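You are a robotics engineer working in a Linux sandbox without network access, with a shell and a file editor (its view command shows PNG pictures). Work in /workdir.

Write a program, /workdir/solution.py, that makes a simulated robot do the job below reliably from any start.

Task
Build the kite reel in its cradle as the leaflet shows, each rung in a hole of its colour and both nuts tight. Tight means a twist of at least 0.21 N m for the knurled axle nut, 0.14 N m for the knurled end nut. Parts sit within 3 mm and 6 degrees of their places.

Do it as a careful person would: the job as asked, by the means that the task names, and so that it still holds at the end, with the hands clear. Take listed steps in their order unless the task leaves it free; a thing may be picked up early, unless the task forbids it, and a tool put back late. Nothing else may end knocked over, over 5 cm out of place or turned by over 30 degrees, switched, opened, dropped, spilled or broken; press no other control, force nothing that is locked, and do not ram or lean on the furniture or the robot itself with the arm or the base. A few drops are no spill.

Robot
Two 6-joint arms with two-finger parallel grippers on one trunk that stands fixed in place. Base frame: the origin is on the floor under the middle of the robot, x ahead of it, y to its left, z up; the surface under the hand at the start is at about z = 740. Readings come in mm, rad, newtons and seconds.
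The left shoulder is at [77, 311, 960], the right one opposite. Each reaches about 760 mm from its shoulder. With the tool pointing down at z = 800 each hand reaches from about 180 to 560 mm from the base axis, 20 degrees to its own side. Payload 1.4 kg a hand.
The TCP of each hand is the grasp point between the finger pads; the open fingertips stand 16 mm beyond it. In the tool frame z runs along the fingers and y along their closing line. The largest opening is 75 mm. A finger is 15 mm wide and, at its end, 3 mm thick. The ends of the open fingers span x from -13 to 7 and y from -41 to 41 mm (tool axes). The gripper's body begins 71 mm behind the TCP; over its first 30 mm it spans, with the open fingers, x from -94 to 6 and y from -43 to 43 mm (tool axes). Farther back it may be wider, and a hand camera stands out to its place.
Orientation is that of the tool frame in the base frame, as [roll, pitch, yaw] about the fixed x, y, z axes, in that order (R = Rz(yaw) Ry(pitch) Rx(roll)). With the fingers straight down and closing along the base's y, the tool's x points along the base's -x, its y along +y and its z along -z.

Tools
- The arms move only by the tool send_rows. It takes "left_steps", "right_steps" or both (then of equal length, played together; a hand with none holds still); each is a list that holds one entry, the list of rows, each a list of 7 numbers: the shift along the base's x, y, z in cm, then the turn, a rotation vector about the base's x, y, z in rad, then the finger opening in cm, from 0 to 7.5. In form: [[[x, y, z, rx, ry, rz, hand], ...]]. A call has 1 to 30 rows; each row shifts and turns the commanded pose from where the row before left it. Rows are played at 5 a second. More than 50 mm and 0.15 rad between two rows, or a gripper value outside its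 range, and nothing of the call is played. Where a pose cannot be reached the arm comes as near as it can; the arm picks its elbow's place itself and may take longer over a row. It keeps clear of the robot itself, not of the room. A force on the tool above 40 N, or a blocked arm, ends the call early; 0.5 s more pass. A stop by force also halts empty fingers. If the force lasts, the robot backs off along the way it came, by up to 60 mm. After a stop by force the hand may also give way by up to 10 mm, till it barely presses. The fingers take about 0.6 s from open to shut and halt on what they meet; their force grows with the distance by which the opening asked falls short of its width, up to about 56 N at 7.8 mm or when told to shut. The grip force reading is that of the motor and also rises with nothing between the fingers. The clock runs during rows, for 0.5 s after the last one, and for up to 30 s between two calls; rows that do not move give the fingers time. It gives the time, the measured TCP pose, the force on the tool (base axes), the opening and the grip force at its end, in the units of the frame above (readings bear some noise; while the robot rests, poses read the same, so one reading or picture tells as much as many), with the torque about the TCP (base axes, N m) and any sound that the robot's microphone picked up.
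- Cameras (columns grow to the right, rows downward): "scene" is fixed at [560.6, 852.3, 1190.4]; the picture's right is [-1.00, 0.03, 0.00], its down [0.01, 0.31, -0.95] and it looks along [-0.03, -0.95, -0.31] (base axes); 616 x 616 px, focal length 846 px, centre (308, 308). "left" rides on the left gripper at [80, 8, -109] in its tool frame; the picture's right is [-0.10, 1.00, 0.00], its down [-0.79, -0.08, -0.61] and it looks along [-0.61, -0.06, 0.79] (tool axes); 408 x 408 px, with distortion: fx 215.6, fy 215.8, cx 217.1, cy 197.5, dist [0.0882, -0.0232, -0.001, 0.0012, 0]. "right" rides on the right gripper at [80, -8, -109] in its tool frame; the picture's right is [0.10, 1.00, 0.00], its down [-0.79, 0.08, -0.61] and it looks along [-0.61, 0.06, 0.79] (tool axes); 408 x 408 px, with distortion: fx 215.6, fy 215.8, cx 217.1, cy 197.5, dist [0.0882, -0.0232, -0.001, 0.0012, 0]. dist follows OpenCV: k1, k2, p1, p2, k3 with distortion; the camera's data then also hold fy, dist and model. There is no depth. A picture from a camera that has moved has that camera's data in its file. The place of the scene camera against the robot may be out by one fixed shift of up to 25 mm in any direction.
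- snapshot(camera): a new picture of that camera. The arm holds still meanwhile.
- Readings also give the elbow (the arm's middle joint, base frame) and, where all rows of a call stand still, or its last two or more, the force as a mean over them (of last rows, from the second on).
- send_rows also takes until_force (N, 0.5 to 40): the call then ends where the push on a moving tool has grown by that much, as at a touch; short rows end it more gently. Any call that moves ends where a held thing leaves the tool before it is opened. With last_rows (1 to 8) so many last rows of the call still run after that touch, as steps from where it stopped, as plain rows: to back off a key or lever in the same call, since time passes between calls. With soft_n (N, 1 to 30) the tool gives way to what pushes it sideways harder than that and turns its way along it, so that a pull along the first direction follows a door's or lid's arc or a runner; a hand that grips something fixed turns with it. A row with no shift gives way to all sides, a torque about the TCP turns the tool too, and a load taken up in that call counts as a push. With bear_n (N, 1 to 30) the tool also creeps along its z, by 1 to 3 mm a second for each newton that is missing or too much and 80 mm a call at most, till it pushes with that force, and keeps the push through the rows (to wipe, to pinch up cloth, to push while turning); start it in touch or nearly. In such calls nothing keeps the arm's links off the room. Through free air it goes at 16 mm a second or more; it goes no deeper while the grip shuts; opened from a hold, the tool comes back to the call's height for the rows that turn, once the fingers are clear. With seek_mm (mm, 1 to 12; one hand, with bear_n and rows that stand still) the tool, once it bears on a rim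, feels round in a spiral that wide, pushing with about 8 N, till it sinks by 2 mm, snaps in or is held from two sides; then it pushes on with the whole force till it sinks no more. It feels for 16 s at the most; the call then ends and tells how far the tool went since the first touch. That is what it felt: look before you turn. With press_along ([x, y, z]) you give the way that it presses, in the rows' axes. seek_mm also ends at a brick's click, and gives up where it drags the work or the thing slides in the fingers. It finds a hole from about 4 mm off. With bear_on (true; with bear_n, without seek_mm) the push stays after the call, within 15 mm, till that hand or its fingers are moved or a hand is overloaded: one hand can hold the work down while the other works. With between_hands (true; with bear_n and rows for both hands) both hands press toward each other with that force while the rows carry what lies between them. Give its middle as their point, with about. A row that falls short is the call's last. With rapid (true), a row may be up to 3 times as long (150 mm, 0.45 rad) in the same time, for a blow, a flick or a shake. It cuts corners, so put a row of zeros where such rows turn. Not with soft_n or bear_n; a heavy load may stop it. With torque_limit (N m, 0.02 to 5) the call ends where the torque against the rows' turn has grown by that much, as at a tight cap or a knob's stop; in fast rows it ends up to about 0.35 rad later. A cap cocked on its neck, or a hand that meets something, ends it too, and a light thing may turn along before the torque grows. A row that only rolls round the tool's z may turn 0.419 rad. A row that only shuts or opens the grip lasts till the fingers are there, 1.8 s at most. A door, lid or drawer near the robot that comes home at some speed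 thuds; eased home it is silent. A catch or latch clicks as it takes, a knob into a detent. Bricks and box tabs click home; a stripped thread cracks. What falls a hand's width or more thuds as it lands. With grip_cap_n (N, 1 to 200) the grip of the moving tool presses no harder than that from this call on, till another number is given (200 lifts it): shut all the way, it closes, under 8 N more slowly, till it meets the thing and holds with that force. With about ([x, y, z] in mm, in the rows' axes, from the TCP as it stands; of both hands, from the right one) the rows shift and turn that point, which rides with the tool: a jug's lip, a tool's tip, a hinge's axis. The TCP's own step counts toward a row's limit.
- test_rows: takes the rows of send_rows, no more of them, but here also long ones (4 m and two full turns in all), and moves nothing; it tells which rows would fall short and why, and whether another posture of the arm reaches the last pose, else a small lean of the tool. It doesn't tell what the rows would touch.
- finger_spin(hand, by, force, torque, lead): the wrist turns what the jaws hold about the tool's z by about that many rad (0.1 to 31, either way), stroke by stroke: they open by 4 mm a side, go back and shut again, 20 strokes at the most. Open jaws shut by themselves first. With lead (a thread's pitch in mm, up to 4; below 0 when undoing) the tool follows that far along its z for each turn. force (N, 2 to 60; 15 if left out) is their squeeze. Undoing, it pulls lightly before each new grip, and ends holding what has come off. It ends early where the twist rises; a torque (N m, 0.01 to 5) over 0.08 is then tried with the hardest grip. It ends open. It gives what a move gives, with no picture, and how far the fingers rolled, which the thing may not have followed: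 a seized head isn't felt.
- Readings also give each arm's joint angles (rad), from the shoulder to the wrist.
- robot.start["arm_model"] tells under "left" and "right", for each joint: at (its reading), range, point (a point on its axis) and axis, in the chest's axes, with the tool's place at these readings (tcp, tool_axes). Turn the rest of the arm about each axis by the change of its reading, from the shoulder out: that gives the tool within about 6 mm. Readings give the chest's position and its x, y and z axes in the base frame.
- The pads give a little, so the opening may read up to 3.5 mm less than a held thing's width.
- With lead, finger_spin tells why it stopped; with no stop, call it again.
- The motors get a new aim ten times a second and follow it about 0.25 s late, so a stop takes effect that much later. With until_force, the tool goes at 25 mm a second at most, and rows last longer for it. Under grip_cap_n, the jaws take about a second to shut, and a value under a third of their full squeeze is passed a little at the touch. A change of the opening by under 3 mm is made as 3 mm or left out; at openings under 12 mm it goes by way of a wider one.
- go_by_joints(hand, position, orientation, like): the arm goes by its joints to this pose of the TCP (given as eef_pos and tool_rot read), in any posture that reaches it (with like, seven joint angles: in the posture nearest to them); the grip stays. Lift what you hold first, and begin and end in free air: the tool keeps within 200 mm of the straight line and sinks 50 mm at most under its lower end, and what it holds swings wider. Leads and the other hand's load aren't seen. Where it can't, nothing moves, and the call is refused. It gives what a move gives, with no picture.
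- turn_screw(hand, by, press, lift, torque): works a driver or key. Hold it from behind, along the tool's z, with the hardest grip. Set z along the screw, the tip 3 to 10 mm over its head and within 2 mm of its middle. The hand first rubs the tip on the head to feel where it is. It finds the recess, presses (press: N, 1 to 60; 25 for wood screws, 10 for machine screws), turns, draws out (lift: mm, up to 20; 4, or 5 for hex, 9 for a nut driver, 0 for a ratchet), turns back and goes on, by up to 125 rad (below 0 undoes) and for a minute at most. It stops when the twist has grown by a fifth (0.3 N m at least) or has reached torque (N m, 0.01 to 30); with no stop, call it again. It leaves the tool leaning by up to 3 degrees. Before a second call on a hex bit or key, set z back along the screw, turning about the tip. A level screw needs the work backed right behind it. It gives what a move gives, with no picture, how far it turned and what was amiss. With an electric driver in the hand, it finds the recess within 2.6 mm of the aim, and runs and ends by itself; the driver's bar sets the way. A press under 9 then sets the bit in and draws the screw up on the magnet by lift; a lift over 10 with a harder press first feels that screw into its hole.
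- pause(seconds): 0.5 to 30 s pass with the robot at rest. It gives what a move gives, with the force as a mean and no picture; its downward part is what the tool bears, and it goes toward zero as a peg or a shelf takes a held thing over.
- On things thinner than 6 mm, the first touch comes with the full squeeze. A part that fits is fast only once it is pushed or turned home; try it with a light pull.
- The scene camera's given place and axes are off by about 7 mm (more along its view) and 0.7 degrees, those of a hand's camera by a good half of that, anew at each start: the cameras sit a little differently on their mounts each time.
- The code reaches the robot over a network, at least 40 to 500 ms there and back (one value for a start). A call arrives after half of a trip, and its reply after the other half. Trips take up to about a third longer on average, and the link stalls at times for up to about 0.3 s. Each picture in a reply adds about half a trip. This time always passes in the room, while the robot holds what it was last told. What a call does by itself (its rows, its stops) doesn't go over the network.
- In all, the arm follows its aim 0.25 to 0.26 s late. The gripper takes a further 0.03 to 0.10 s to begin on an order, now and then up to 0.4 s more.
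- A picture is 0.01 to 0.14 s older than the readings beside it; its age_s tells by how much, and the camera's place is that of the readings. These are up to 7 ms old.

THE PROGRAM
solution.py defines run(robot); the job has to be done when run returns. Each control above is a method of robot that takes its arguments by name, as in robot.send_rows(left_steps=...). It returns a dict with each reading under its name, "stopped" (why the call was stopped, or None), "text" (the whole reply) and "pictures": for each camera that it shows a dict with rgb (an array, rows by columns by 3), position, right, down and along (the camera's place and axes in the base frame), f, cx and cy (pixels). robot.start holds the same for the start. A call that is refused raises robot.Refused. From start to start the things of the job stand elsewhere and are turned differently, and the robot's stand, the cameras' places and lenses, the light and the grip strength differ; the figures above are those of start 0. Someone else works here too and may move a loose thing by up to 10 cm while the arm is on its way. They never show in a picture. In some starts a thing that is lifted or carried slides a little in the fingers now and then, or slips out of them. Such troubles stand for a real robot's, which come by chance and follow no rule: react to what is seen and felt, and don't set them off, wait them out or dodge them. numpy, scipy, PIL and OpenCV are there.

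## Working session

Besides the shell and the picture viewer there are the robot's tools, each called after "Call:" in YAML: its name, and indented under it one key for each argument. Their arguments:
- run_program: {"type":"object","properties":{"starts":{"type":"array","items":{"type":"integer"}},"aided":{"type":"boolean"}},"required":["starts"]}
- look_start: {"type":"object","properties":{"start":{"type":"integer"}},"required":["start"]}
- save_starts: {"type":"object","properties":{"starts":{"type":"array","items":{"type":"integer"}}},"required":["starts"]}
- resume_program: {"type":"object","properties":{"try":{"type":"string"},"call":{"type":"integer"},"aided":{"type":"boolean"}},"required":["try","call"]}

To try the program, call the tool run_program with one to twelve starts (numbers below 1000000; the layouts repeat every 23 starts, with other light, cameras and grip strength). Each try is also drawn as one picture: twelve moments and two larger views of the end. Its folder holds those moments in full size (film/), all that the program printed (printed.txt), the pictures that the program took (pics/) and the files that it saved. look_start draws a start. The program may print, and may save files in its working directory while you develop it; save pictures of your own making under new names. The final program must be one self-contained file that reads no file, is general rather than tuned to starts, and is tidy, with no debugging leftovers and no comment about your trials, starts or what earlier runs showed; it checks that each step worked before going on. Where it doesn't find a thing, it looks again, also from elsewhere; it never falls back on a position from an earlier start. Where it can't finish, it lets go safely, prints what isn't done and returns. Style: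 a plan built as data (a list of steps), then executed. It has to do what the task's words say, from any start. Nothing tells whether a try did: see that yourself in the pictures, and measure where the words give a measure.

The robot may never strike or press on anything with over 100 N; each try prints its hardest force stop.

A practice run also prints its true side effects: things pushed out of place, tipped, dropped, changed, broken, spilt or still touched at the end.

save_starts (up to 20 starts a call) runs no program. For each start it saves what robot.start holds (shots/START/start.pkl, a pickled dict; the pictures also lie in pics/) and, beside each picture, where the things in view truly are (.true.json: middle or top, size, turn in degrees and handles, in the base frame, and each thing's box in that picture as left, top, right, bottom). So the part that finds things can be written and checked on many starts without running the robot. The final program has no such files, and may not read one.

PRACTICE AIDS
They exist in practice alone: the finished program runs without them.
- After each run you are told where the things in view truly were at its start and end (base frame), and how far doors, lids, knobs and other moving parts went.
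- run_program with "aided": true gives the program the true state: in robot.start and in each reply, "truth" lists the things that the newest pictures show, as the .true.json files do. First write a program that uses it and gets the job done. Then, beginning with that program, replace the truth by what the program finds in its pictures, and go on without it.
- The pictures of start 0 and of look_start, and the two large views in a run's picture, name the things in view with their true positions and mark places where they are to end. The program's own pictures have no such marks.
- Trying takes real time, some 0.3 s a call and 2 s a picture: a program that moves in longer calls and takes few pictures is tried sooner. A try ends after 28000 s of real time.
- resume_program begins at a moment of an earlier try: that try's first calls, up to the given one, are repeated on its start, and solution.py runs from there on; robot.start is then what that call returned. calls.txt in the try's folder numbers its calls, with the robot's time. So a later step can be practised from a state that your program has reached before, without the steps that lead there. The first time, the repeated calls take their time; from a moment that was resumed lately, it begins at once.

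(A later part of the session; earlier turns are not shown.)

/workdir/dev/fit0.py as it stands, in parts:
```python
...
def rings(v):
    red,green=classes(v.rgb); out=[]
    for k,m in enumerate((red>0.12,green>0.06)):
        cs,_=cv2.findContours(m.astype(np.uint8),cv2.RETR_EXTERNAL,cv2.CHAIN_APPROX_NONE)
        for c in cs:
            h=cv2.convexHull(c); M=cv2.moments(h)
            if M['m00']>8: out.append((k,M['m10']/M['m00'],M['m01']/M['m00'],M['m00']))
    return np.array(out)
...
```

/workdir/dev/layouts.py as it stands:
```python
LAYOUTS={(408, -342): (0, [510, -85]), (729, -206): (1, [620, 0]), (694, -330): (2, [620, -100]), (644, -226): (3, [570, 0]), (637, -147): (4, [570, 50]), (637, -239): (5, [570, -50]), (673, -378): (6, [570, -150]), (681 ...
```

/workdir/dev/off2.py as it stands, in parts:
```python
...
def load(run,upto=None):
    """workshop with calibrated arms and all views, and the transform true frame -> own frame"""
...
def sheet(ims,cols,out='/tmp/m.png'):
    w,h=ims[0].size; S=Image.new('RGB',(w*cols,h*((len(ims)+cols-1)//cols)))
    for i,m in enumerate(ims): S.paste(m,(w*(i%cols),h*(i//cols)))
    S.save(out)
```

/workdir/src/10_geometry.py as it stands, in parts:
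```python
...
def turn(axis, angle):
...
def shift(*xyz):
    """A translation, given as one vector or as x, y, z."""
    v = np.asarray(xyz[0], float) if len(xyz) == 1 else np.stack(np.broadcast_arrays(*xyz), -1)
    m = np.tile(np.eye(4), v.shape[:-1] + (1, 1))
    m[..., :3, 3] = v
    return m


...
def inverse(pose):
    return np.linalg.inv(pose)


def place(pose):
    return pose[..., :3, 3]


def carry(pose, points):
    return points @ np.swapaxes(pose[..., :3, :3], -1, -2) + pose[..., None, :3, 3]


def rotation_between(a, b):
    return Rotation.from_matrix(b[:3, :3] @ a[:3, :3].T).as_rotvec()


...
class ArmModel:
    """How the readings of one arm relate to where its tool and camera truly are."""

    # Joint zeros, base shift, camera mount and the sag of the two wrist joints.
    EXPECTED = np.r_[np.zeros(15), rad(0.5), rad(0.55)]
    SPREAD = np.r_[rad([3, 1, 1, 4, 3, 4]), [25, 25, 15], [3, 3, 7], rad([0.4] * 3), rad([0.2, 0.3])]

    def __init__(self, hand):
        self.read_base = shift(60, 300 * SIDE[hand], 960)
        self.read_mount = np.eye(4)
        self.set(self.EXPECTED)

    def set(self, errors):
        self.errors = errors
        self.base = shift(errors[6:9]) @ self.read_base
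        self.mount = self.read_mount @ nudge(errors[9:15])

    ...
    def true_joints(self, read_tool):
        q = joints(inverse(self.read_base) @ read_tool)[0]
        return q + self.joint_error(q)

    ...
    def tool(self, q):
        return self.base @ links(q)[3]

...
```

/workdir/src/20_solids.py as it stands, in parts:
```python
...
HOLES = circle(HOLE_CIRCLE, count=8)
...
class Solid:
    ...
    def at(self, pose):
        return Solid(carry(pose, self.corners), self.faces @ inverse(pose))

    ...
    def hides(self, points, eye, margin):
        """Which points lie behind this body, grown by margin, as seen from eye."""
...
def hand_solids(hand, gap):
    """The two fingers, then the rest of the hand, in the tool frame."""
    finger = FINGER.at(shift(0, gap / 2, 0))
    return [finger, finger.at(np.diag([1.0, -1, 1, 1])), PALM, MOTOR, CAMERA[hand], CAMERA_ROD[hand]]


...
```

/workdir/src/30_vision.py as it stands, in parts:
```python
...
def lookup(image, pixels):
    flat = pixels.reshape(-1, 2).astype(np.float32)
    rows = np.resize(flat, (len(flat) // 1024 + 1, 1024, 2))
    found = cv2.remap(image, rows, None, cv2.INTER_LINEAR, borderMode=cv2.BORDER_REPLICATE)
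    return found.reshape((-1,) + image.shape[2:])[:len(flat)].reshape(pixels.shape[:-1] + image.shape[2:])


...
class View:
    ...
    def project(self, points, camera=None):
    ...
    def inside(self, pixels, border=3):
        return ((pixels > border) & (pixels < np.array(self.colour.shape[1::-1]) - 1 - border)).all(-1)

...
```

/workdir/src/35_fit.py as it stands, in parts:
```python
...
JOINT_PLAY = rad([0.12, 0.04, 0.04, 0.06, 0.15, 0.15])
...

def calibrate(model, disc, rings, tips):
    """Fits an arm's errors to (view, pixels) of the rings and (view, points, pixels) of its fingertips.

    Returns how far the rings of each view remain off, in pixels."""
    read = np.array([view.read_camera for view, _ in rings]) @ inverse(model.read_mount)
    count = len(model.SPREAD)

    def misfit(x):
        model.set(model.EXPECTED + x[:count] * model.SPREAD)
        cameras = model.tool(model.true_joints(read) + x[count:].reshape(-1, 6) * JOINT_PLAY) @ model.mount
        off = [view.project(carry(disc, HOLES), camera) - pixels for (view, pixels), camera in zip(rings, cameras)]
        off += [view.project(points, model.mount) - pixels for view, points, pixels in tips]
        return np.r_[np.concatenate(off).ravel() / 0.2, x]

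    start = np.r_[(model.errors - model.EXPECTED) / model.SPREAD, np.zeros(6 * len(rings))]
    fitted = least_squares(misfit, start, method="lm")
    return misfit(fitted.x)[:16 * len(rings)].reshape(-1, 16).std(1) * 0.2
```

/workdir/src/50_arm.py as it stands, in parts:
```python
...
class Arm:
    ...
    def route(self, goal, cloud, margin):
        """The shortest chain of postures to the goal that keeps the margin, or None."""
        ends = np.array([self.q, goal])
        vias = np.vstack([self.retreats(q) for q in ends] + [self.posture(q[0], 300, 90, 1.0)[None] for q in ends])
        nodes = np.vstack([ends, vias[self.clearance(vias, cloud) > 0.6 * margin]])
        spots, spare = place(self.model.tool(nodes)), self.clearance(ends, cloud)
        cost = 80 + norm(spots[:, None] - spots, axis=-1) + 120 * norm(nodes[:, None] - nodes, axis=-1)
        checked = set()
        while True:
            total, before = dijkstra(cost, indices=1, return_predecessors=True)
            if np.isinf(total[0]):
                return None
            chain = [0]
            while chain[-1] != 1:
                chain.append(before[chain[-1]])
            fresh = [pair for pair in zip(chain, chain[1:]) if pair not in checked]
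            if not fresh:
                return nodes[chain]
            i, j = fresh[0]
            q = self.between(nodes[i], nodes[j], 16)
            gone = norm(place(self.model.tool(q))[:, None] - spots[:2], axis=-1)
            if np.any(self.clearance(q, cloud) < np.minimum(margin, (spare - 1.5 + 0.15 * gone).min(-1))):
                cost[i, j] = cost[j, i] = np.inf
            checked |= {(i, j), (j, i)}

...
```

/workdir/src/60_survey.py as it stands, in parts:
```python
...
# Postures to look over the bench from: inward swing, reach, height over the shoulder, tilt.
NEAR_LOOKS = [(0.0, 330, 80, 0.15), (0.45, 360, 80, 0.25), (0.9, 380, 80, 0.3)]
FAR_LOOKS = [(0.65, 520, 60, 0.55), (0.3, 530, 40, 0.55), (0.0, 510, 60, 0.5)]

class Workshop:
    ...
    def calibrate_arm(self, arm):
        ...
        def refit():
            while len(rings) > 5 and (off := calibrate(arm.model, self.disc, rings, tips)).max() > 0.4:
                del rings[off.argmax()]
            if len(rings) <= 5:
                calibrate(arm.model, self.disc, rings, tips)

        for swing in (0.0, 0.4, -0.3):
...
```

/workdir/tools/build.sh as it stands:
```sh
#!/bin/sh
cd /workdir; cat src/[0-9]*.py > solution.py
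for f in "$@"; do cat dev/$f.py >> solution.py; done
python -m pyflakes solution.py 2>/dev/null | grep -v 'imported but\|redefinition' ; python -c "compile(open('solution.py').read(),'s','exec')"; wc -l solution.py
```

```bash
cd /workdir; python - <<'E'
p='/workdir/src/60_survey.py'; s=open(p).read()
s=s.replace("[(0.0, 330, 80, 0.15), (0.45, 360, 80, 0.25), (0.9, 380, 80, 0.3)]","[(0.0, 300, 80, 0.15), (0.25, 370, 80, 0.3), (0.5, 310, 80, 0.3)]")
s=s.replace("[(0.65, 520, 60, 0.55), (0.3, 530, 40, 0.55), (0.0, 510, 60, 0.5)]","[(0.55, 480, 60, 0.45), (0.25, 490, 50, 0.42), (0.0, 470, 50, 0.36)]")
s=s.replace('''            while len(rings) > 5 and (off := calibrate(arm.model, self.disc, rings, tips)).max() > 0.4:
                del rings[off.argmax()]
            if len(rings) <= 5:
                calibrate(arm.model, self.disc, rings, tips)
''','''            while True:
                self.disc, off = calibrate(arm.model, self.disc, rings, tips, loose=arm is self.arms[0])
                if len(rings) <= 5 or off.max() < 0.4:
                    return
                del rings[off.argmax()]
''')
open(p,'w').write(s)
p='/workdir/src/35_fit.py'; s=open(p).read()
a=s.index('def calibrate')
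s=s[:a]+'''def calibrate(model, disc, rings, tips, loose):
    """Fits an arm's errors to (view, pixels) of the rings and (view, points, pixels) of its fingertips.

    Returns the disc's pose, refitted if it is loose, and how far the rings of each view remain off, in pixels."""
    read = np.array([view.read_camera for view, _ in rings]) @ inverse(model.read_mount)
    count = len(model.SPREAD)

    def moved(x):
        return disc @ shift(100 * x[-3] * loose, 100 * x[-2] * loose, 0) @ turn(Z, 0.3 * x[-1] * loose)

    def misfit(x):
        model.set(model.EXPECTED + x[:count] * model.SPREAD)
        cameras = model.tool(model.true_joints(read) + x[count:-3].reshape(-1, 6) * JOINT_PLAY) @ model.mount
        holes = carry(moved(x), HOLES)
        off = [view.project(holes, camera) - pixels for (view, pixels), camera in zip(rings, cameras)]
        off += [view.project(points, model.mount) - pixels for view, points, pixels in tips]
        return np.r_[np.concatenate(off).ravel() / 0.2, x]

    start = np.r_[(model.errors - model.EXPECTED) / model.SPREAD, np.zeros(6 * len(rings) + 3)]
    fitted = least_squares(misfit, start, method="lm").x
    return moved(fitted), misfit(fitted)[:16 * len(rings)].reshape(-1, 16).std(1) * 0.2
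'''
open(p,'w').write(s)
p='/workdir/src/10_geometry.py'; s=open(p).read()
s=s.replace("rad([3, 1, 1, 4, 3, 4]), [25, 25, 15]","rad([1, 1, 1, 4, 3, 4]), [20, 10, 10]"); open(p,'w').write(s)
E
tools/build.sh harness r1
```

```text
845 solution.py
```

Call:
run_program:
  starts: [23,24,25,26,27,28,29,31,32,34,36,37]
  aided: true

```text
start 23: the program ran to its end; ended at 151 s after 62 calls; force stops 0; side effects: none; picture: runs/020_start23/film.png
truly, at the start (base frame, mm): red rung middle [578.0, 227.0, 782.0], turned -127.0 degrees; green rung middle [552.0, 193.0, 782.0], turned -127.0 degrees; red rung middle [501.0, 126.0, 782.0], turned -127.0 degrees; green rung middle [565.0, 131.0, 782.0], turned -127.0 degrees; red rung middle [591.0, 164.0, 782.0], turned -127.0 degrees; green rung middle [527.0, 160.0, 782.0], turned -127.0 degrees; red rung middle [540.0, 97.0, 782.0], turned -127.0 degrees; green rung middle [616.0, 198.0, 782.0], turned -127.0 degrees; top cheek middle [408.0, -342.0, 752.0], turned -118.0 degrees; hub tube middle [687.0, 112.0, 765.0], turned 105.0 degrees; steel washer middle [362.0, -144.0, 757.0], turned -139.0 degrees; finger guard middle [707.0, -87.0, 757.0], turned -150.0 degrees; rubber sleeve middle [543.0, -237.0, 775.0], turned 120.0 degrees; nylon washer middle [287.0, -209.0, 757.0], turned -139.0 degrees; knurled axle nut middle [414.0, 20.0, 747.0], turned -8.0 degrees; knurled end nut middle [426.0, -178.0, 749.0], turned -27.0 degrees
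truly, at the end (base frame, mm): red rung middle [578.0, 227.0, 782.0], turned -127.0 degrees; green rung middle [552.0, 193.0, 782.0], turned -127.0 degrees; red rung middle [501.0, 126.0, 782.0], turned -127.0 degrees; green rung middle [565.0, 131.0, 782.0], turned -127.0 degrees; red rung middle [591.0, 164.0, 782.0], turned -127.0 degrees; green rung middle [527.0, 160.0, 782.0], turned -127.0 degrees; red rung middle [540.0, 97.0, 782.0], turned -127.0 degrees; green rung middle [616.0, 198.0, 782.0], turned -127.0 degrees; top cheek middle [408.0, -342.0, 752.0], turned -118.0 degrees; hub tube middle [687.0, 112.0, 765.0], turned 105.0 degrees; steel washer middle [362.0, -144.0, 757.0], turned -139.0 degrees; finger guard middle [707.0, -87.0, 757.0], turned -150.0 degrees; rubber sleeve middle [543.0, -237.0, 775.0], turned 120.0 degrees; nylon washer middle [287.0, -209.0, 757.0], turned -139.0 degrees; knurled axle nut middle [414.0, 20.0, 747.0], turned -8.0 degrees; knurled end nut middle [426.0, -178.0, 749.0], turned -27.0 degrees
calls 62 cpu 8 True

start 24: the program ran to its end; ended at 103 s after 64 calls; force stops 0; side effects: none; picture: runs/020_start24/film.png
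truly, at the start (base frame, mm): red rung middle [487.0, 267.0, 782.0], turned -84.0 degrees; green rung middle [492.0, 225.0, 782.0], turned -84.0 degrees; red rung middle [501.0, 141.0, 782.0], turned -84.0 degrees; green rung middle [544.0, 188.0, 782.0], turned -84.0 degrees; red rung middle [539.0, 230.0, 782.0], turned -84.0 degrees; green rung middle [496.0, 183.0, 782.0], turned -84.0 degrees; red rung middle [548.0, 146.0, 782.0], turned -84.0 degrees; green rung middle [535.0, 272.0, 782.0], turned -84.0 degrees; top cheek middle [729.0, -206.0, 752.0], turned -176.0 degrees; hub tube middle [522.0, 349.0, 765.0], turned -115.0 degrees; steel washer middle [559.0, -148.0, 757.0], turned -106.0 degrees; finger guard middle [702.0, 149.0, 757.0], turned -79.0 degrees; rubber sleeve middle [622.0, 340.0, 775.0], turned 38.0 degrees; nylon washer middle [531.0, -244.0, 757.0], turned -106.0 degrees; knurled axle nut middle [741.0, -347.0, 747.0], turned -50.0 degrees; knurled end nut middle [452.0, -10.0, 749.0], turned -11.0 degrees
truly, at the end (base frame, mm): red rung middle [487.0, 267.0, 782.0], turned -84.0 degrees; green rung middle [492.0, 225.0, 782.0], turned -84.0 degrees; red rung middle [501.0, 141.0, 782.0], turned -84.0 degrees; green rung middle [544.0, 188.0, 782.0], turned -84.0 degrees; red rung middle [539.0, 230.0, 782.0], turned -84.0 degrees; green rung middle [496.0, 183.0, 782.0], turned -84.0 degrees; red rung middle [548.0, 146.0, 782.0], turned -84.0 degrees; green rung middle [535.0, 272.0, 782.0], turned -84.0 degrees; top cheek middle [729.0, -206.0, 752.0], turned -176.0 degrees; hub tube middle [522.0, 349.0, 765.0], turned -115.0 degrees; steel washer middle [559.0, -148.0, 757.0], turned -106.0 degrees; finger guard middle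 [702.0, 149.0, 757.0], turned -79.0 degrees; rubber sleeve middle [622.0, 340.0, 775.0], turned 38.0 degrees; nylon washer middle [531.0, -244.0, 757.0], turned -106.0 degrees; knurled axle nut middle [741.0, -347.0, 747.0], turned -50.0 degrees; knurled end nut middle [452.0, -10.0, 749.0], turned -11.0 degrees
calls 64 cpu 7 True

start 25: the program ran to its end; ended at 117 s after 63 calls; force stops 0; side effects: none; picture: runs/020_start25/film.png
truly, at the start (base frame, mm): red rung middle [511.0, 163.0, 782.0], turned -116.0 degrees; green rung middle [493.0, 125.0, 782.0], turned -116.0 degrees; red rung middle [456.0, 50.0, 782.0], turned -116.0 degrees; green rung middle [518.0, 66.0, 782.0], turned -116.0 degrees; red rung middle [536.0, 104.0, 782.0], turned -116.0 degrees; green rung middle [475.0, 87.0, 782.0], turned -116.0 degrees; red rung middle [499.0, 29.0, 782.0], turned -116.0 degrees; green rung middle [555.0, 142.0, 782.0], turned -116.0 degrees; top cheek middle [694.0, -330.0, 752.0], turned -103.0 degrees; hub tube middle [617.0, 225.0, 765.0], turned -86.0 degrees; steel washer middle [510.0, -257.0, 757.0], turned -81.0 degrees; finger guard middle [753.0, 61.0, 757.0], turned -82.0 degrees; rubber sleeve middle [750.0, -96.0, 775.0], turned 3.0 degrees; nylon washer middle [526.0, -356.0, 757.0], turned -81.0 degrees; knurled axle nut middle [452.0, -87.0, 747.0], turned 14.0 degrees; knurled end nut middle [478.0, -172.0, 749.0], turned -62.0 degrees
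truly, at the end (base frame, mm): red rung middle [511.0, 163.0, 782.0], turned -116.0 degrees; green rung middle [493.0, 125.0, 782.0], turned -116.0 degrees; red rung middle [456.0, 50.0, 782.0], turned -116.0 degrees; green rung middle [518.0, 66.0, 782.0], turned -116.0 degrees; red rung middle [536.0, 104.0, 782.0], turned -116.0 degrees; green rung middle [475.0, 87.0, 782.0], turned -116.0 degrees; red rung middle [499.0, 29.0, 782.0], turned -116.0 degrees; green rung middle [555.0, 142.0, 782.0], turned -116.0 degrees; top cheek middle [694.0, -330.0, 752.0], turned -103.0 degrees; hub tube middle [617.0, 225.0, 765.0], turned -86.0 degrees; steel washer middle [510.0, -257.0, 757.0], turned -81.0 degrees; finger guard middle [753.0, 61.0, 757.0], turned -82.0 degrees; rubber sleeve middle [750.0, -96.0, 775.0], turned 3.0 degrees; nylon washer middle [526.0, -356.0, 757.0], turned -81.0 degrees; knurled axle nut middle [452.0, -87.0, 747.0], turned 14.0 degrees; knurled end nut middle [478.0, -172.0, 749.0], turned -62.0 degrees
calls 63 cpu 7 True

start 26: the program ran to its end; ended at 115 s after 63 calls; force stops 0; side effects: none; picture: runs/020_start26/film.png
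truly, at the start (base frame, mm): red rung middle [481.0, 275.0, 782.0], turned -88.0 degrees; green rung middle [482.0, 233.0, 782.0], turned -88.0 degrees; red rung middle [485.0, 149.0, 782.0], turned -88.0 degrees; green rung middle [531.0, 193.0, 782.0], turned -88.0 degrees; red rung middle [530.0, 235.0, 782.0], turned -88.0 degrees; green rung middle [483.0, 191.0, 782.0], turned -88.0 degrees; red rung middle [533.0, 151.0, 782.0], turned -88.0 degrees; green rung middle [529.0, 276.0, 782.0], turned -88.0 degrees; top cheek middle [644.0, -226.0, 752.0], turned -108.0 degrees; hub tube middle [579.0, 343.0, 765.0], turned 64.0 degrees; steel washer middle [462.0, -168.0, 757.0], turned -85.0 degrees; finger guard middle [686.0, 147.0, 757.0], turned -97.0 degrees; rubber sleeve middle [401.0, 278.0, 775.0], turned 60.0 degrees; nylon washer middle [471.0, -267.0, 757.0], turned -85.0 degrees; knurled axle nut middle [706.0, 36.0, 747.0], turned 2.0 degrees; knurled end nut middle [434.0, -43.0, 749.0], turned 9.0 degrees
truly, at the end (base frame, mm): red rung middle [481.0, 275.0, 782.0], turned -88.0 degrees; green rung middle [482.0, 233.0, 782.0], turned -88.0 degrees; red rung middle [485.0, 149.0, 782.0], turned -88.0 degrees; green rung middle [531.0, 193.0, 782.0], turned -88.0 degrees; red rung middle [530.0, 235.0, 782.0], turned -88.0 degrees; green rung middle [483.0, 191.0, 782.0], turned -88.0 degrees; red rung middle [533.0, 151.0, 782.0], turned -88.0 degrees; green rung middle [529.0, 276.0, 782.0], turned -88.0 degrees; top cheek middle [644.0, -226.0, 752.0], turned -108.0 degrees; hub tube middle [579.0, 343.0, 765.0], turned 64.0 degrees; steel washer middle [462.0, -168.0, 757.0], turned -85.0 degrees; finger guard middle [686.0,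 147.0, 757.0], turned -97.0 degrees; rubber sleeve middle [401.0, 278.0, 775.0], turned 60.0 degrees; nylon washer middle [471.0, -267.0, 757.0], turned -85.0 degrees; knurled axle nut middle [706.0, 36.0, 747.0], turned 2.0 degrees; knurled end nut middle [434.0, -43.0, 749.0], turned 9.0 degrees
calls 63 cpu 7 True

start 27: the program ran to its end; ended at 118 s after 63 calls; force stops 0; side effects: none; picture: runs/020_start27/film.png
truly, at the start (base frame, mm): red rung middle [442.0, 316.0, 782.0], turned -106.0 degrees; green rung middle [431.0, 276.0, 782.0], turned -106.0 degrees; red rung middle [407.0, 195.0, 782.0], turned -106.0 degrees; green rung middle [465.0, 222.0, 782.0], turned -106.0 degrees; red rung middle [477.0, 263.0, 782.0], turned -106.0 degrees; green rung middle [419.0, 236.0, 782.0], turned -106.0 degrees; red rung middle [453.0, 182.0, 782.0], turned -106.0 degrees; green rung middle [488.0, 303.0, 782.0], turned -106.0 degrees; top cheek middle [637.0, -147.0, 752.0], turned -177.0 degrees; hub tube middle [702.0, 28.0, 765.0], turned 101.0 degrees; steel washer middle [432.0, -111.0, 757.0], turned -89.0 degrees; finger guard middle [703.0, 226.0, 757.0], turned -91.0 degrees; rubber sleeve middle [386.0, 391.0, 775.0], turned -11.0 degrees; nylon washer middle [434.0, -211.0, 757.0], turned -89.0 degrees; knurled axle nut middle [748.0, -43.0, 747.0], turned 0.0 degrees; knurled end nut middle [515.0, -265.0, 749.0], turned -61.0 degrees
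truly, at the end (base frame, mm): red rung middle [442.0, 316.0, 782.0], turned -106.0 degrees; green rung middle [431.0, 276.0, 782.0], turned -106.0 degrees; red rung middle [407.0, 195.0, 782.0], turned -106.0 degrees; green rung middle [465.0, 222.0, 782.0], turned -106.0 degrees; red rung middle [477.0, 263.0, 782.0], turned -106.0 degrees; green rung middle [419.0, 236.0, 782.0], turned -106.0 degrees; red rung middle [453.0, 182.0, 782.0], turned -106.0 degrees; green rung middle [488.0, 303.0, 782.0], turned -106.0 degrees; top cheek middle [637.0, -147.0, 752.0], turned -177.0 degrees; hub tube middle [702.0, 28.0, 765.0], turned 101.0 degrees; steel washer middle [432.0, -111.0, 757.0], turned -89.0 degrees; finger guard middle [703.0, 226.0, 757.0], turned -91.0 degrees; rubber sleeve middle [386.0, 391.0, 775.0], turned -11.0 degrees; nylon washer middle [434.0, -211.0, 757.0], turned -89.0 degrees; knurled axle nut middle [748.0, -43.0, 747.0], turned 0.0 degrees; knurled end nut middle [515.0, -265.0, 749.0], turned -61.0 degrees
calls 63 cpu 7 True

start 28: the program ran to its end; ended at 151 s after 63 calls; force stops 0; side effects: none; picture: runs/020_start28/film.png
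truly, at the start (base frame, mm): red rung middle [471.0, 220.0, 782.0], turned -88.0 degrees; green rung middle [473.0, 178.0, 782.0], turned -88.0 degrees; red rung middle [477.0, 94.0, 782.0], turned -88.0 degrees; green rung middle [523.0, 138.0, 782.0], turned -88.0 degrees; red rung middle [521.0, 180.0, 782.0], turned -88.0 degrees; green rung middle [475.0, 136.0, 782.0], turned -88.0 degrees; red rung middle [525.0, 96.0, 782.0], turned -88.0 degrees; green rung middle [519.0, 222.0, 782.0], turned -88.0 degrees; top cheek middle [637.0, -239.0, 752.0], turned 3.0 degrees; hub tube middle [721.0, 182.0, 765.0], turned -129.0 degrees; steel washer middle [427.0, -212.0, 757.0], turned -96.0 degrees; finger guard middle [625.0, 96.0, 757.0], turned -83.0 degrees; rubber sleeve middle [701.0, 271.0, 775.0], turned -179.0 degrees; nylon washer middle [417.0, -311.0, 757.0], turned -96.0 degrees; knurled axle nut middle [461.0, -82.0, 747.0], turned 131.0 degrees; knurled end nut middle [526.0, -353.0, 749.0], turned 83.0 degrees
truly, at the end (base frame, mm): red rung middle [471.0, 220.0, 782.0], turned -88.0 degrees; green rung middle [473.0, 178.0, 782.0], turned -88.0 degrees; red rung middle [477.0, 94.0, 782.0], turned -88.0 degrees; green rung middle [523.0, 138.0, 782.0], turned -88.0 degrees; red rung middle [521.0, 180.0, 782.0], turned -88.0 degrees; green rung middle [475.0, 136.0, 782.0], turned -88.0 degrees; red rung middle [525.0, 96.0, 782.0], turned -88.0 degrees; green rung middle [519.0, 222.0, 782.0], turned -88.0 degrees; top cheek middle [637.0, -239.0, 752.0], turned 3.0 degrees; hub tube middle [721.0, 182.0, 765.0], turned -129.0 degrees; steel washer middle [427.0, -212.0, 757.0], turned -96.0 degrees; finger guard middle [625.0,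 96.0, 757.0], turned -83.0 degrees; rubber sleeve middle [701.0, 271.0, 775.0], turned -179.0 degrees; nylon washer middle [417.0, -311.0, 757.0], turned -96.0 degrees; knurled axle nut middle [461.0, -82.0, 747.0], turned 131.0 degrees; knurled end nut middle [526.0, -353.0, 749.0], turned 83.0 degrees
calls 63 cpu 7 True

start 29: the program ran to its end; ended at 144 s after 67 calls; force stops 0; side effects: none; picture: runs/020_start29/film.png
truly, at the start (base frame, mm): red rung middle [465.0, 157.0, 782.0], turned -83.0 degrees; green rung middle [470.0, 115.0, 782.0], turned -83.0 degrees; red rung middle [480.0, 32.0, 782.0], turned -83.0 degrees; green rung middle [523.0, 79.0, 782.0], turned -83.0 degrees; red rung middle [518.0, 121.0, 782.0], turned -83.0 degrees; green rung middle [475.0, 73.0, 782.0], turned -83.0 degrees; red rung middle [528.0, 37.0, 782.0], turned -83.0 degrees; green rung middle [513.0, 162.0, 782.0], turned -83.0 degrees; top cheek middle [673.0, -378.0, 752.0], turned -8.0 degrees; hub tube middle [700.0, -16.0, 765.0], turned -28.0 degrees; steel washer middle [489.0, -286.0, 757.0], turned -87.0 degrees; finger guard middle [632.0, 39.0, 757.0], turned -90.0 degrees; rubber sleeve middle [422.0, -197.0, 775.0], turned 167.0 degrees; nylon washer middle [495.0, -386.0, 757.0], turned -87.0 degrees; knurled axle nut middle [451.0, -331.0, 752.0], turned 103.0 degrees; knurled end nut middle [398.0, -265.0, 749.0], turned -154.0 degrees
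truly, at the end (base frame, mm): red rung middle [465.0, 157.0, 782.0], turned -83.0 degrees; green rung middle [470.0, 115.0, 782.0], turned -83.0 degrees; red rung middle [480.0, 32.0, 782.0], turned -83.0 degrees; green rung middle [523.0, 79.0, 782.0], turned -83.0 degrees; red rung middle [518.0, 121.0, 782.0], turned -83.0 degrees; green rung middle [475.0, 73.0, 782.0], turned -83.0 degrees; red rung middle [528.0, 37.0, 782.0], turned -83.0 degrees; green rung middle [513.0, 162.0, 782.0], turned -83.0 degrees; top cheek middle [673.0, -378.0, 752.0], turned -8.0 degrees; hub tube middle [700.0, -16.0, 765.0], turned -28.0 degrees; steel washer middle [489.0, -286.0, 757.0], turned -87.0 degrees; finger guard middle [632.0, 39.0, 757.0], turned -90.0 degrees; rubber sleeve middle [422.0, -197.0, 775.0], turned 167.0 degrees; nylon washer middle [495.0, -386.0, 757.0], turned -87.0 degrees; knurled axle nut middle [451.0, -331.0, 752.0], turned 103.0 degrees; knurled end nut middle [398.0, -265.0, 749.0], turned -154.0 degrees
calls 67 cpu 8 True

start 31: the program ran to its end; ended at 106 s after 64 calls; force stops 0; side effects: none; picture: runs/020_start31/film.png
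truly, at the start (base frame, mm): red rung middle [456.0, 358.0, 782.0], turned -98.0 degrees; green rung middle [449.0, 316.0, 782.0], turned -98.0 degrees; red rung middle [437.0, 233.0, 782.0], turned -98.0 degrees; green rung middle [491.0, 267.0, 782.0], turned -98.0 degrees; red rung middle [497.0, 309.0, 782.0], turned -98.0 degrees; green rung middle [443.0, 274.0, 782.0], turned -98.0 degrees; red rung middle [484.0, 226.0, 782.0], turned -98.0 degrees; green rung middle [503.0, 350.0, 782.0], turned -98.0 degrees; top cheek middle [666.0, -171.0, 752.0], turned -100.0 degrees; hub tube middle [748.0, 316.0, 765.0], turned 99.0 degrees; steel washer middle [404.0, -106.0, 757.0], turned -85.0 degrees; finger guard middle [648.0, 209.0, 757.0], turned -93.0 degrees; rubber sleeve middle [731.0, 130.0, 775.0], turned 91.0 degrees; nylon washer middle [413.0, -205.0, 757.0], turned -85.0 degrees; knurled axle nut middle [410.0, 78.0, 747.0], turned 56.0 degrees; knurled end nut middle [502.0, -112.0, 749.0], turned 132.0 degrees
truly, at the end (base frame, mm): red rung middle [456.0, 358.0, 782.0], turned -98.0 degrees; green rung middle [449.0, 316.0, 782.0], turned -98.0 degrees; red rung middle [437.0, 233.0, 782.0], turned -98.0 degrees; green rung middle [491.0, 267.0, 782.0], turned -98.0 degrees; red rung middle [497.0, 309.0, 782.0], turned -98.0 degrees; green rung middle [443.0, 274.0, 782.0], turned -98.0 degrees; red rung middle [484.0, 226.0, 782.0], turned -98.0 degrees; green rung middle [503.0, 350.0, 782.0], turned -98.0 degrees; top cheek middle [666.0, -171.0, 752.0], turned -100.0 degrees; hub tube middle [748.0, 316.0, 765.0], turned 99.0 degrees; steel washer middle [404.0, -106.0, 757.0], turned -85.0 degrees; finger guard middle [648.0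, 209.0, 757.0], turned -93.0 degrees; rubber sleeve middle [731.0, 130.0, 775.0], turned 91.0 degrees; nylon washer middle [413.0, -205.0, 757.0], turned -85.0 degrees; knurled axle nut middle [410.0, 78.0, 747.0], turned 56.0 degrees; knurled end nut middle [502.0, -112.0, 749.0], turned 132.0 degrees
calls 64 cpu 7 True

start 32: the program ran to its end; ended at 124 s after 62 calls; force stops 0; side effects: none; picture: runs/020_start32/film.png
truly, at the start (base frame, mm): red rung middle [491.0, 228.0, 782.0], turned -89.0 degrees; green rung middle [492.0, 186.0, 782.0], turned -89.0 degrees; red rung middle [493.0, 102.0, 782.0], turned -89.0 degrees; green rung middle [540.0, 145.0, 782.0], turned -89.0 degrees; red rung middle [540.0, 187.0, 782.0], turned -89.0 degrees; green rung middle [492.0, 144.0, 782.0], turned -89.0 degrees; red rung middle [541.0, 103.0, 782.0], turned -89.0 degrees; green rung middle [539.0, 229.0, 782.0], turned -89.0 degrees; top cheek middle [646.0, -274.0, 752.0], turned -49.0 degrees; hub tube middle [396.0, 273.0, 765.0], turned 22.0 degrees; steel washer middle [487.0, -208.0, 757.0], turned -89.0 degrees; finger guard middle [626.0, 121.0, 757.0], turned -92.0 degrees; rubber sleeve middle [802.0, 204.0, 775.0], turned 163.0 degrees; nylon washer middle [489.0, -308.0, 757.0], turned -89.0 degrees; knurled axle nut middle [408.0, -125.0, 747.0], turned -69.0 degrees; knurled end nut middle [506.0, -374.0, 757.0], turned 155.0 degrees
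truly, at the end (base frame, mm): red rung middle [491.0, 228.0, 782.0], turned -89.0 degrees; green rung middle [492.0, 186.0, 782.0], turned -89.0 degrees; red rung middle [493.0, 102.0, 782.0], turned -89.0 degrees; green rung middle [540.0, 145.0, 782.0], turned -89.0 degrees; red rung middle [540.0, 187.0, 782.0], turned -89.0 degrees; green rung middle [492.0, 144.0, 782.0], turned -89.0 degrees; red rung middle [541.0, 103.0, 782.0], turned -89.0 degrees; green rung middle [539.0, 229.0, 782.0], turned -89.0 degrees; top cheek middle [646.0, -274.0, 752.0], turned -49.0 degrees; hub tube middle [396.0, 273.0, 765.0], turned 22.0 degrees; steel washer middle [487.0, -208.0, 757.0], turned -89.0 degrees; finger guard middle [626.0, 121.0, 757.0], turned -92.0 degrees; rubber sleeve middle [802.0, 204.0, 775.0], turned 163.0 degrees; nylon washer middle [489.0, -308.0, 757.0], turned -89.0 degrees; knurled axle nut middle [408.0, -125.0, 747.0], turned -69.0 degrees; knurled end nut middle [506.0, -374.0, 757.0], turned 155.0 degrees
calls 62 cpu 7 True

start 34: the program ran to its end; ended at 114 s after 66 calls; force stops 0; side effects: none; picture: runs/020_start34/film.png
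truly, at the start (base frame, mm): red rung middle [549.0, 361.0, 782.0], turned -111.0 degrees; green rung middle [535.0, 321.0, 782.0], turned -111.0 degrees; red rung middle [505.0, 243.0, 782.0], turned -111.0 degrees; green rung middle [565.0, 265.0, 782.0], turned -111.0 degrees; red rung middle [580.0, 304.0, 782.0], turned -111.0 degrees; green rung middle [520.0, 282.0, 782.0], turned -111.0 degrees; red rung middle [550.0, 226.0, 782.0], turned -111.0 degrees; green rung middle [594.0, 344.0, 782.0], turned -111.0 degrees; top cheek middle [709.0, -192.0, 752.0], turned 87.0 degrees; hub tube middle [721.0, 265.0, 773.0], turned -96.0 degrees; steel washer middle [526.0, -82.0, 757.0], turned -104.0 degrees; finger guard middle [740.0, 197.0, 757.0], turned -91.0 degrees; rubber sleeve middle [471.0, 93.0, 775.0], turned -117.0 degrees; nylon washer middle [502.0, -179.0, 757.0], turned -104.0 degrees; knurled axle nut middle [749.0, -50.0, 747.0], turned 48.0 degrees; knurled end nut middle [468.0, -136.0, 755.0], turned -66.0 degrees
truly, at the end (base frame, mm): red rung middle [549.0, 361.0, 782.0], turned -111.0 degrees; green rung middle [535.0, 321.0, 782.0], turned -111.0 degrees; red rung middle [505.0, 243.0, 782.0], turned -111.0 degrees; green rung middle [565.0, 265.0, 782.0], turned -111.0 degrees; red rung middle [580.0, 304.0, 782.0], turned -111.0 degrees; green rung middle [520.0, 282.0, 782.0], turned -111.0 degrees; red rung middle [550.0, 226.0, 782.0], turned -111.0 degrees; green rung middle [594.0, 344.0, 782.0], turned -111.0 degrees; top cheek middle [709.0, -192.0, 752.0], turned 87.0 degrees; hub tube middle [721.0, 265.0, 773.0], turned -96.0 degrees; steel washer middle [526.0, -82.0, 757.0], turned -104.0 degrees; finger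 guard middle [740.0, 197.0, 757.0], turned -91.0 degrees; rubber sleeve middle [471.0, 93.0, 775.0], turned -117.0 degrees; nylon washer middle [502.0, -179.0, 757.0], turned -104.0 degrees; knurled axle nut middle [749.0, -50.0, 747.0], turned 48.0 degrees; knurled end nut middle [468.0, -136.0, 755.0], turned -66.0 degrees
calls 66 cpu 7 True

start 36: the program ran to its end; ended at 134 s after 65 calls; force stops 0; side effects: none; picture: runs/020_start36/film.png
truly, at the start (base frame, mm): red rung middle [477.0, 322.0, 782.0], turned -86.0 degrees; green rung middle [479.0, 280.0, 782.0], turned -86.0 degrees; red rung middle [484.0, 196.0, 782.0], turned -86.0 degrees; green rung middle [530.0, 241.0, 782.0], turned -86.0 degrees; red rung middle [527.0, 283.0, 782.0], turned -86.0 degrees; green rung middle [482.0, 238.0, 782.0], turned -86.0 degrees; red rung middle [532.0, 199.0, 782.0], turned -86.0 degrees; green rung middle [525.0, 325.0, 782.0], turned -86.0 degrees; top cheek middle [684.0, -212.0, 752.0], turned -150.0 degrees; hub tube middle [725.0, 129.0, 765.0], turned -41.0 degrees; steel washer middle [514.0, -166.0, 757.0], turned -98.0 degrees; finger guard middle [647.0, 202.0, 757.0], turned -96.0 degrees; rubber sleeve middle [737.0, 77.0, 775.0], turned 53.0 degrees; nylon washer middle [501.0, -265.0, 757.0], turned -98.0 degrees; knurled axle nut middle [421.0, -36.0, 747.0], turned 168.0 degrees; knurled end nut middle [389.0, -163.0, 749.0], turned 75.0 degrees
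truly, at the end (base frame, mm): red rung middle [477.0, 322.0, 782.0], turned -86.0 degrees; green rung middle [479.0, 280.0, 782.0], turned -86.0 degrees; red rung middle [484.0, 196.0, 782.0], turned -86.0 degrees; green rung middle [530.0, 241.0, 782.0], turned -86.0 degrees; red rung middle [527.0, 283.0, 782.0], turned -86.0 degrees; green rung middle [482.0, 238.0, 782.0], turned -86.0 degrees; red rung middle [532.0, 199.0, 782.0], turned -86.0 degrees; green rung middle [525.0, 325.0, 782.0], turned -86.0 degrees; top cheek middle [684.0, -212.0, 752.0], turned -150.0 degrees; hub tube middle [725.0, 129.0, 765.0], turned -41.0 degrees; steel washer middle [514.0, -166.0, 757.0], turned -98.0 degrees; finger guard middle [647.0, 202.0, 757.0], turned -96.0 degrees; rubber sleeve middle [737.0, 77.0, 775.0], turned 53.0 degrees; nylon washer middle [501.0, -265.0, 757.0], turned -98.0 degrees; knurled axle nut middle [421.0, -36.0, 747.0], turned 168.0 degrees; knurled end nut middle [389.0, -163.0, 749.0], turned 75.0 degrees
calls 65 cpu 7 True

start 37: the program ran to its end; ended at 141 s after 66 calls; force stops 0; side effects: none; picture: runs/020_start37/film.png
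truly, at the start (base frame, mm): red rung middle [474.0, 264.0, 782.0], turned -85.0 degrees; green rung middle [478.0, 222.0, 782.0], turned -85.0 degrees; red rung middle [485.0, 139.0, 782.0], turned -85.0 degrees; green rung middle [529.0, 185.0, 782.0], turned -85.0 degrees; red rung middle [525.0, 227.0, 782.0], turned -85.0 degrees; green rung middle [481.0, 181.0, 782.0], turned -85.0 degrees; red rung middle [533.0, 143.0, 782.0], turned -85.0 degrees; green rung middle [521.0, 269.0, 782.0], turned -85.0 degrees; top cheek middle [695.0, -236.0, 752.0], turned 178.0 degrees; hub tube middle [663.0, 344.0, 765.0], turned 169.0 degrees; steel washer middle [483.0, -121.0, 757.0], turned -80.0 degrees; finger guard middle [771.0, 157.0, 757.0], turned -63.0 degrees; rubber sleeve middle [745.0, -107.0, 775.0], turned 46.0 degrees; nylon washer middle [500.0, -219.0, 757.0], turned -80.0 degrees; knurled axle nut middle [595.0, -119.0, 747.0], turned -16.0 degrees; knurled end nut middle [540.0, -293.0, 755.0], turned -89.0 degrees
truly, at the end (base frame, mm): red rung middle [474.0, 264.0, 782.0], turned -85.0 degrees; green rung middle [478.0, 222.0, 782.0], turned -85.0 degrees; red rung middle [485.0, 139.0, 782.0], turned -85.0 degrees; green rung middle [529.0, 185.0, 782.0], turned -85.0 degrees; red rung middle [525.0, 227.0, 782.0], turned -85.0 degrees; green rung middle [481.0, 181.0, 782.0], turned -85.0 degrees; red rung middle [533.0, 143.0, 782.0], turned -85.0 degrees; green rung middle [521.0, 269.0, 782.0], turned -85.0 degrees; top cheek middle [695.0, -236.0, 752.0], turned 178.0 degrees; hub tube middle [663.0, 344.0, 765.0], turned 169.0 degrees; steel washer middle [483.0, -121.0, 757.0], turned -80.0 degrees; finger guard middle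 [771.0, 157.0, 757.0], turned -63.0 degrees; rubber sleeve middle [745.0, -107.0, 775.0], turned 46.0 degrees; nylon washer middle [500.0, -219.0, 757.0], turned -80.0 degrees; knurled axle nut middle [595.0, -119.0, 747.0], turned -16.0 degrees; knurled end nut middle [540.0, -293.0, 755.0], turned -89.0 degrees
calls 66 cpu 7 True
```

```bash
cd /workdir; cat >> dev/off2.py <<'E'
RUNS=['020_start%d'%s for s in (23,24,25,26,27,28,29,31,32,34,36,37)]+['019_start7']
E
cat > /tmp/t.py <<'E'
import sys; sys.path.insert(0,'dev')
from off2 import *
ims=[]
xs=np.arange(900,230,-2.5); ys=np.arange(640,-480,-2.5); G=np.stack([*np.meshgrid(xs,ys,indexing='ij'),np.full((len(xs),len(ys)),746.)],-1)
for r in RUNS[:12]:
    w=load(r); S=[]
    print(r,place(w.G)[:2],np.degrees(rotation_between(np.eye(4),w.G))[2].round(1),[(np.degrees(a.model.errors[:6]).round(1).tolist(),a.model.errors[6:9].round().tolist()) for a in w.arms])
    for v in w.views:
        P=G.reshape(-1,3); px=v.project(P); L=carry(inverse(v.camera),P); ok=v.inside(px)&(L[:,2]>0.55*norm(L,axis=1))&((v.camera[2,3]-746)/norm(L,axis=1)>0.55)
        for s in [s.at(v.tool) for s in hand_solids(v.hand,v.gap)[:4]]: ok&=~s.hides(P,place(v.camera),6)
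        c=lookup(v.colour,px); c[~ok]=np.nan; S.append(c)
    import warnings; warnings.simplefilter('ignore')
    m=np.nan_to_num(np.nanmedian(S,0)).reshape(G.shape); im=Image.fromarray((255*(m/255)**0.75).astype(np.uint8)); ImageDraw.Draw(im).text((2,2),r+' lay %d'%(w.start%23),fill=(255,255,0)); ims.append(im)
sheet(ims,3)
E
python /tmp/t.py
```

```text
020_start23 [-18.4   -2.23] -0.4 [([-0.0, 0.3, 0.3, 4.0, 1.2, -3.9], [-0.0, -0.0, -1.0]), ([0.1, 1.1, -0.2, -0.1, 0.4, -1.0], [-16.0, -3.0, 6.0])]
020_start24 [-1.57  0.94] 0.1 [([-0.0, 0.4, 0.2, -0.3, -0.2, 1.2], [-0.0, -0.0, 5.0]), ([0.1, 0.5, -0.2, -1.5, -0.1, 2.3], [-7.0, 0.0, 5.0])]
020_start25 [ 0.42 -1.11] -0.2 [([0.0, 0.6, -0.3, 0.4, 0.9, -1.7], [0.0, 0.0, 5.0]), ([-0.8, 0.6, -0.2, 0.3, -2.2, 0.5], [3.0, -4.0, 6.0])]
020_start26 [-6.49  3.59] 0.2 [([-0.0, 0.4, 0.6, 0.5, -0.9, 4.3], [0.0, -0.0, 5.0]), ([0.6, 0.3, 0.0, 0.8, 0.6, 0.7], [-4.0, 4.0, 4.0])]
020_start27 [15.54 -0.33] -0.2 [([0.0, 0.5, -0.0, -3.7, 1.6, 2.4], [-0.0, 0.0, 5.0]), ([0.2, 0.3, 0.3, -1.4, 0.3, 0.2], [13.0, -1.0, 5.0])]
020_start28 [ 4.95 -3.7 ] -0.7 [([0.0, 0.5, 0.3, -1.1, 2.4, -2.0], [-0.0, 0.0, 6.0]), ([-0.7, 1.1, -0.4, -1.4, -1.2, 0.8], [1.0, -7.0, 7.0])]
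020_start29 [-19.95   3.29] -0.2 [([-0.0, 0.1, 0.3, 4.5, -0.4, -0.0], [-0.0, -0.0, -1.0]), ([-0.2, 1.3, -0.8, -4.5, -2.6, 1.0], [-41.0, -3.0, 8.0])]
020_start31 [ 0.07 -2.97] -0.2 [([0.0, 0.5, 0.3, -0.3, 1.5, -2.0], [0.0, -0.0, 4.0]), ([-0.4, 0.3, 0.3, -2.4, -0.4, -1.4], [-6.0, -3.0, 5.0])]
020_start32 [-4.35  3.09] -0.1 [([0.0, 0.3, 0.5, 0.3, -0.3, 2.2], [-0.0, 0.0, 5.0]), ([0.5, 0.7, -0.2, 0.5, 0.9, -2.3], [-3.0, 5.0, 4.0])]
020_start34 [11.52 -5.46] -0.5 [([-0.0, 0.6, -0.5, -1.9, 2.8, -2.8], [0.0, -0.0, 5.0]), ([-0.3, 1.6, -1.2, 5.7, -1.1, -0.2], [30.0, -6.0, 4.0])]
020_start36 [-10.3   -1.54] 0.3 [([0.0, 0.8, -0.0, 2.3, 0.1, 0.0], [0.0, -0.0, 5.0]), ([0.2, 0.7, -0.2, -0.3, -1.4, 2.6], [-15.0, -6.0, 5.0])]
020_start37 [-5.3 -1.6] 0.2 [([-0.0, 0.7, -0.7, 1.6, 0.4, -0.4], [0.0, -0.0, 1.0]), ([0.9, 1.0, -0.6, 2.5, 1.8, -2.7], [3.0, 2.0, 3.0])]
```

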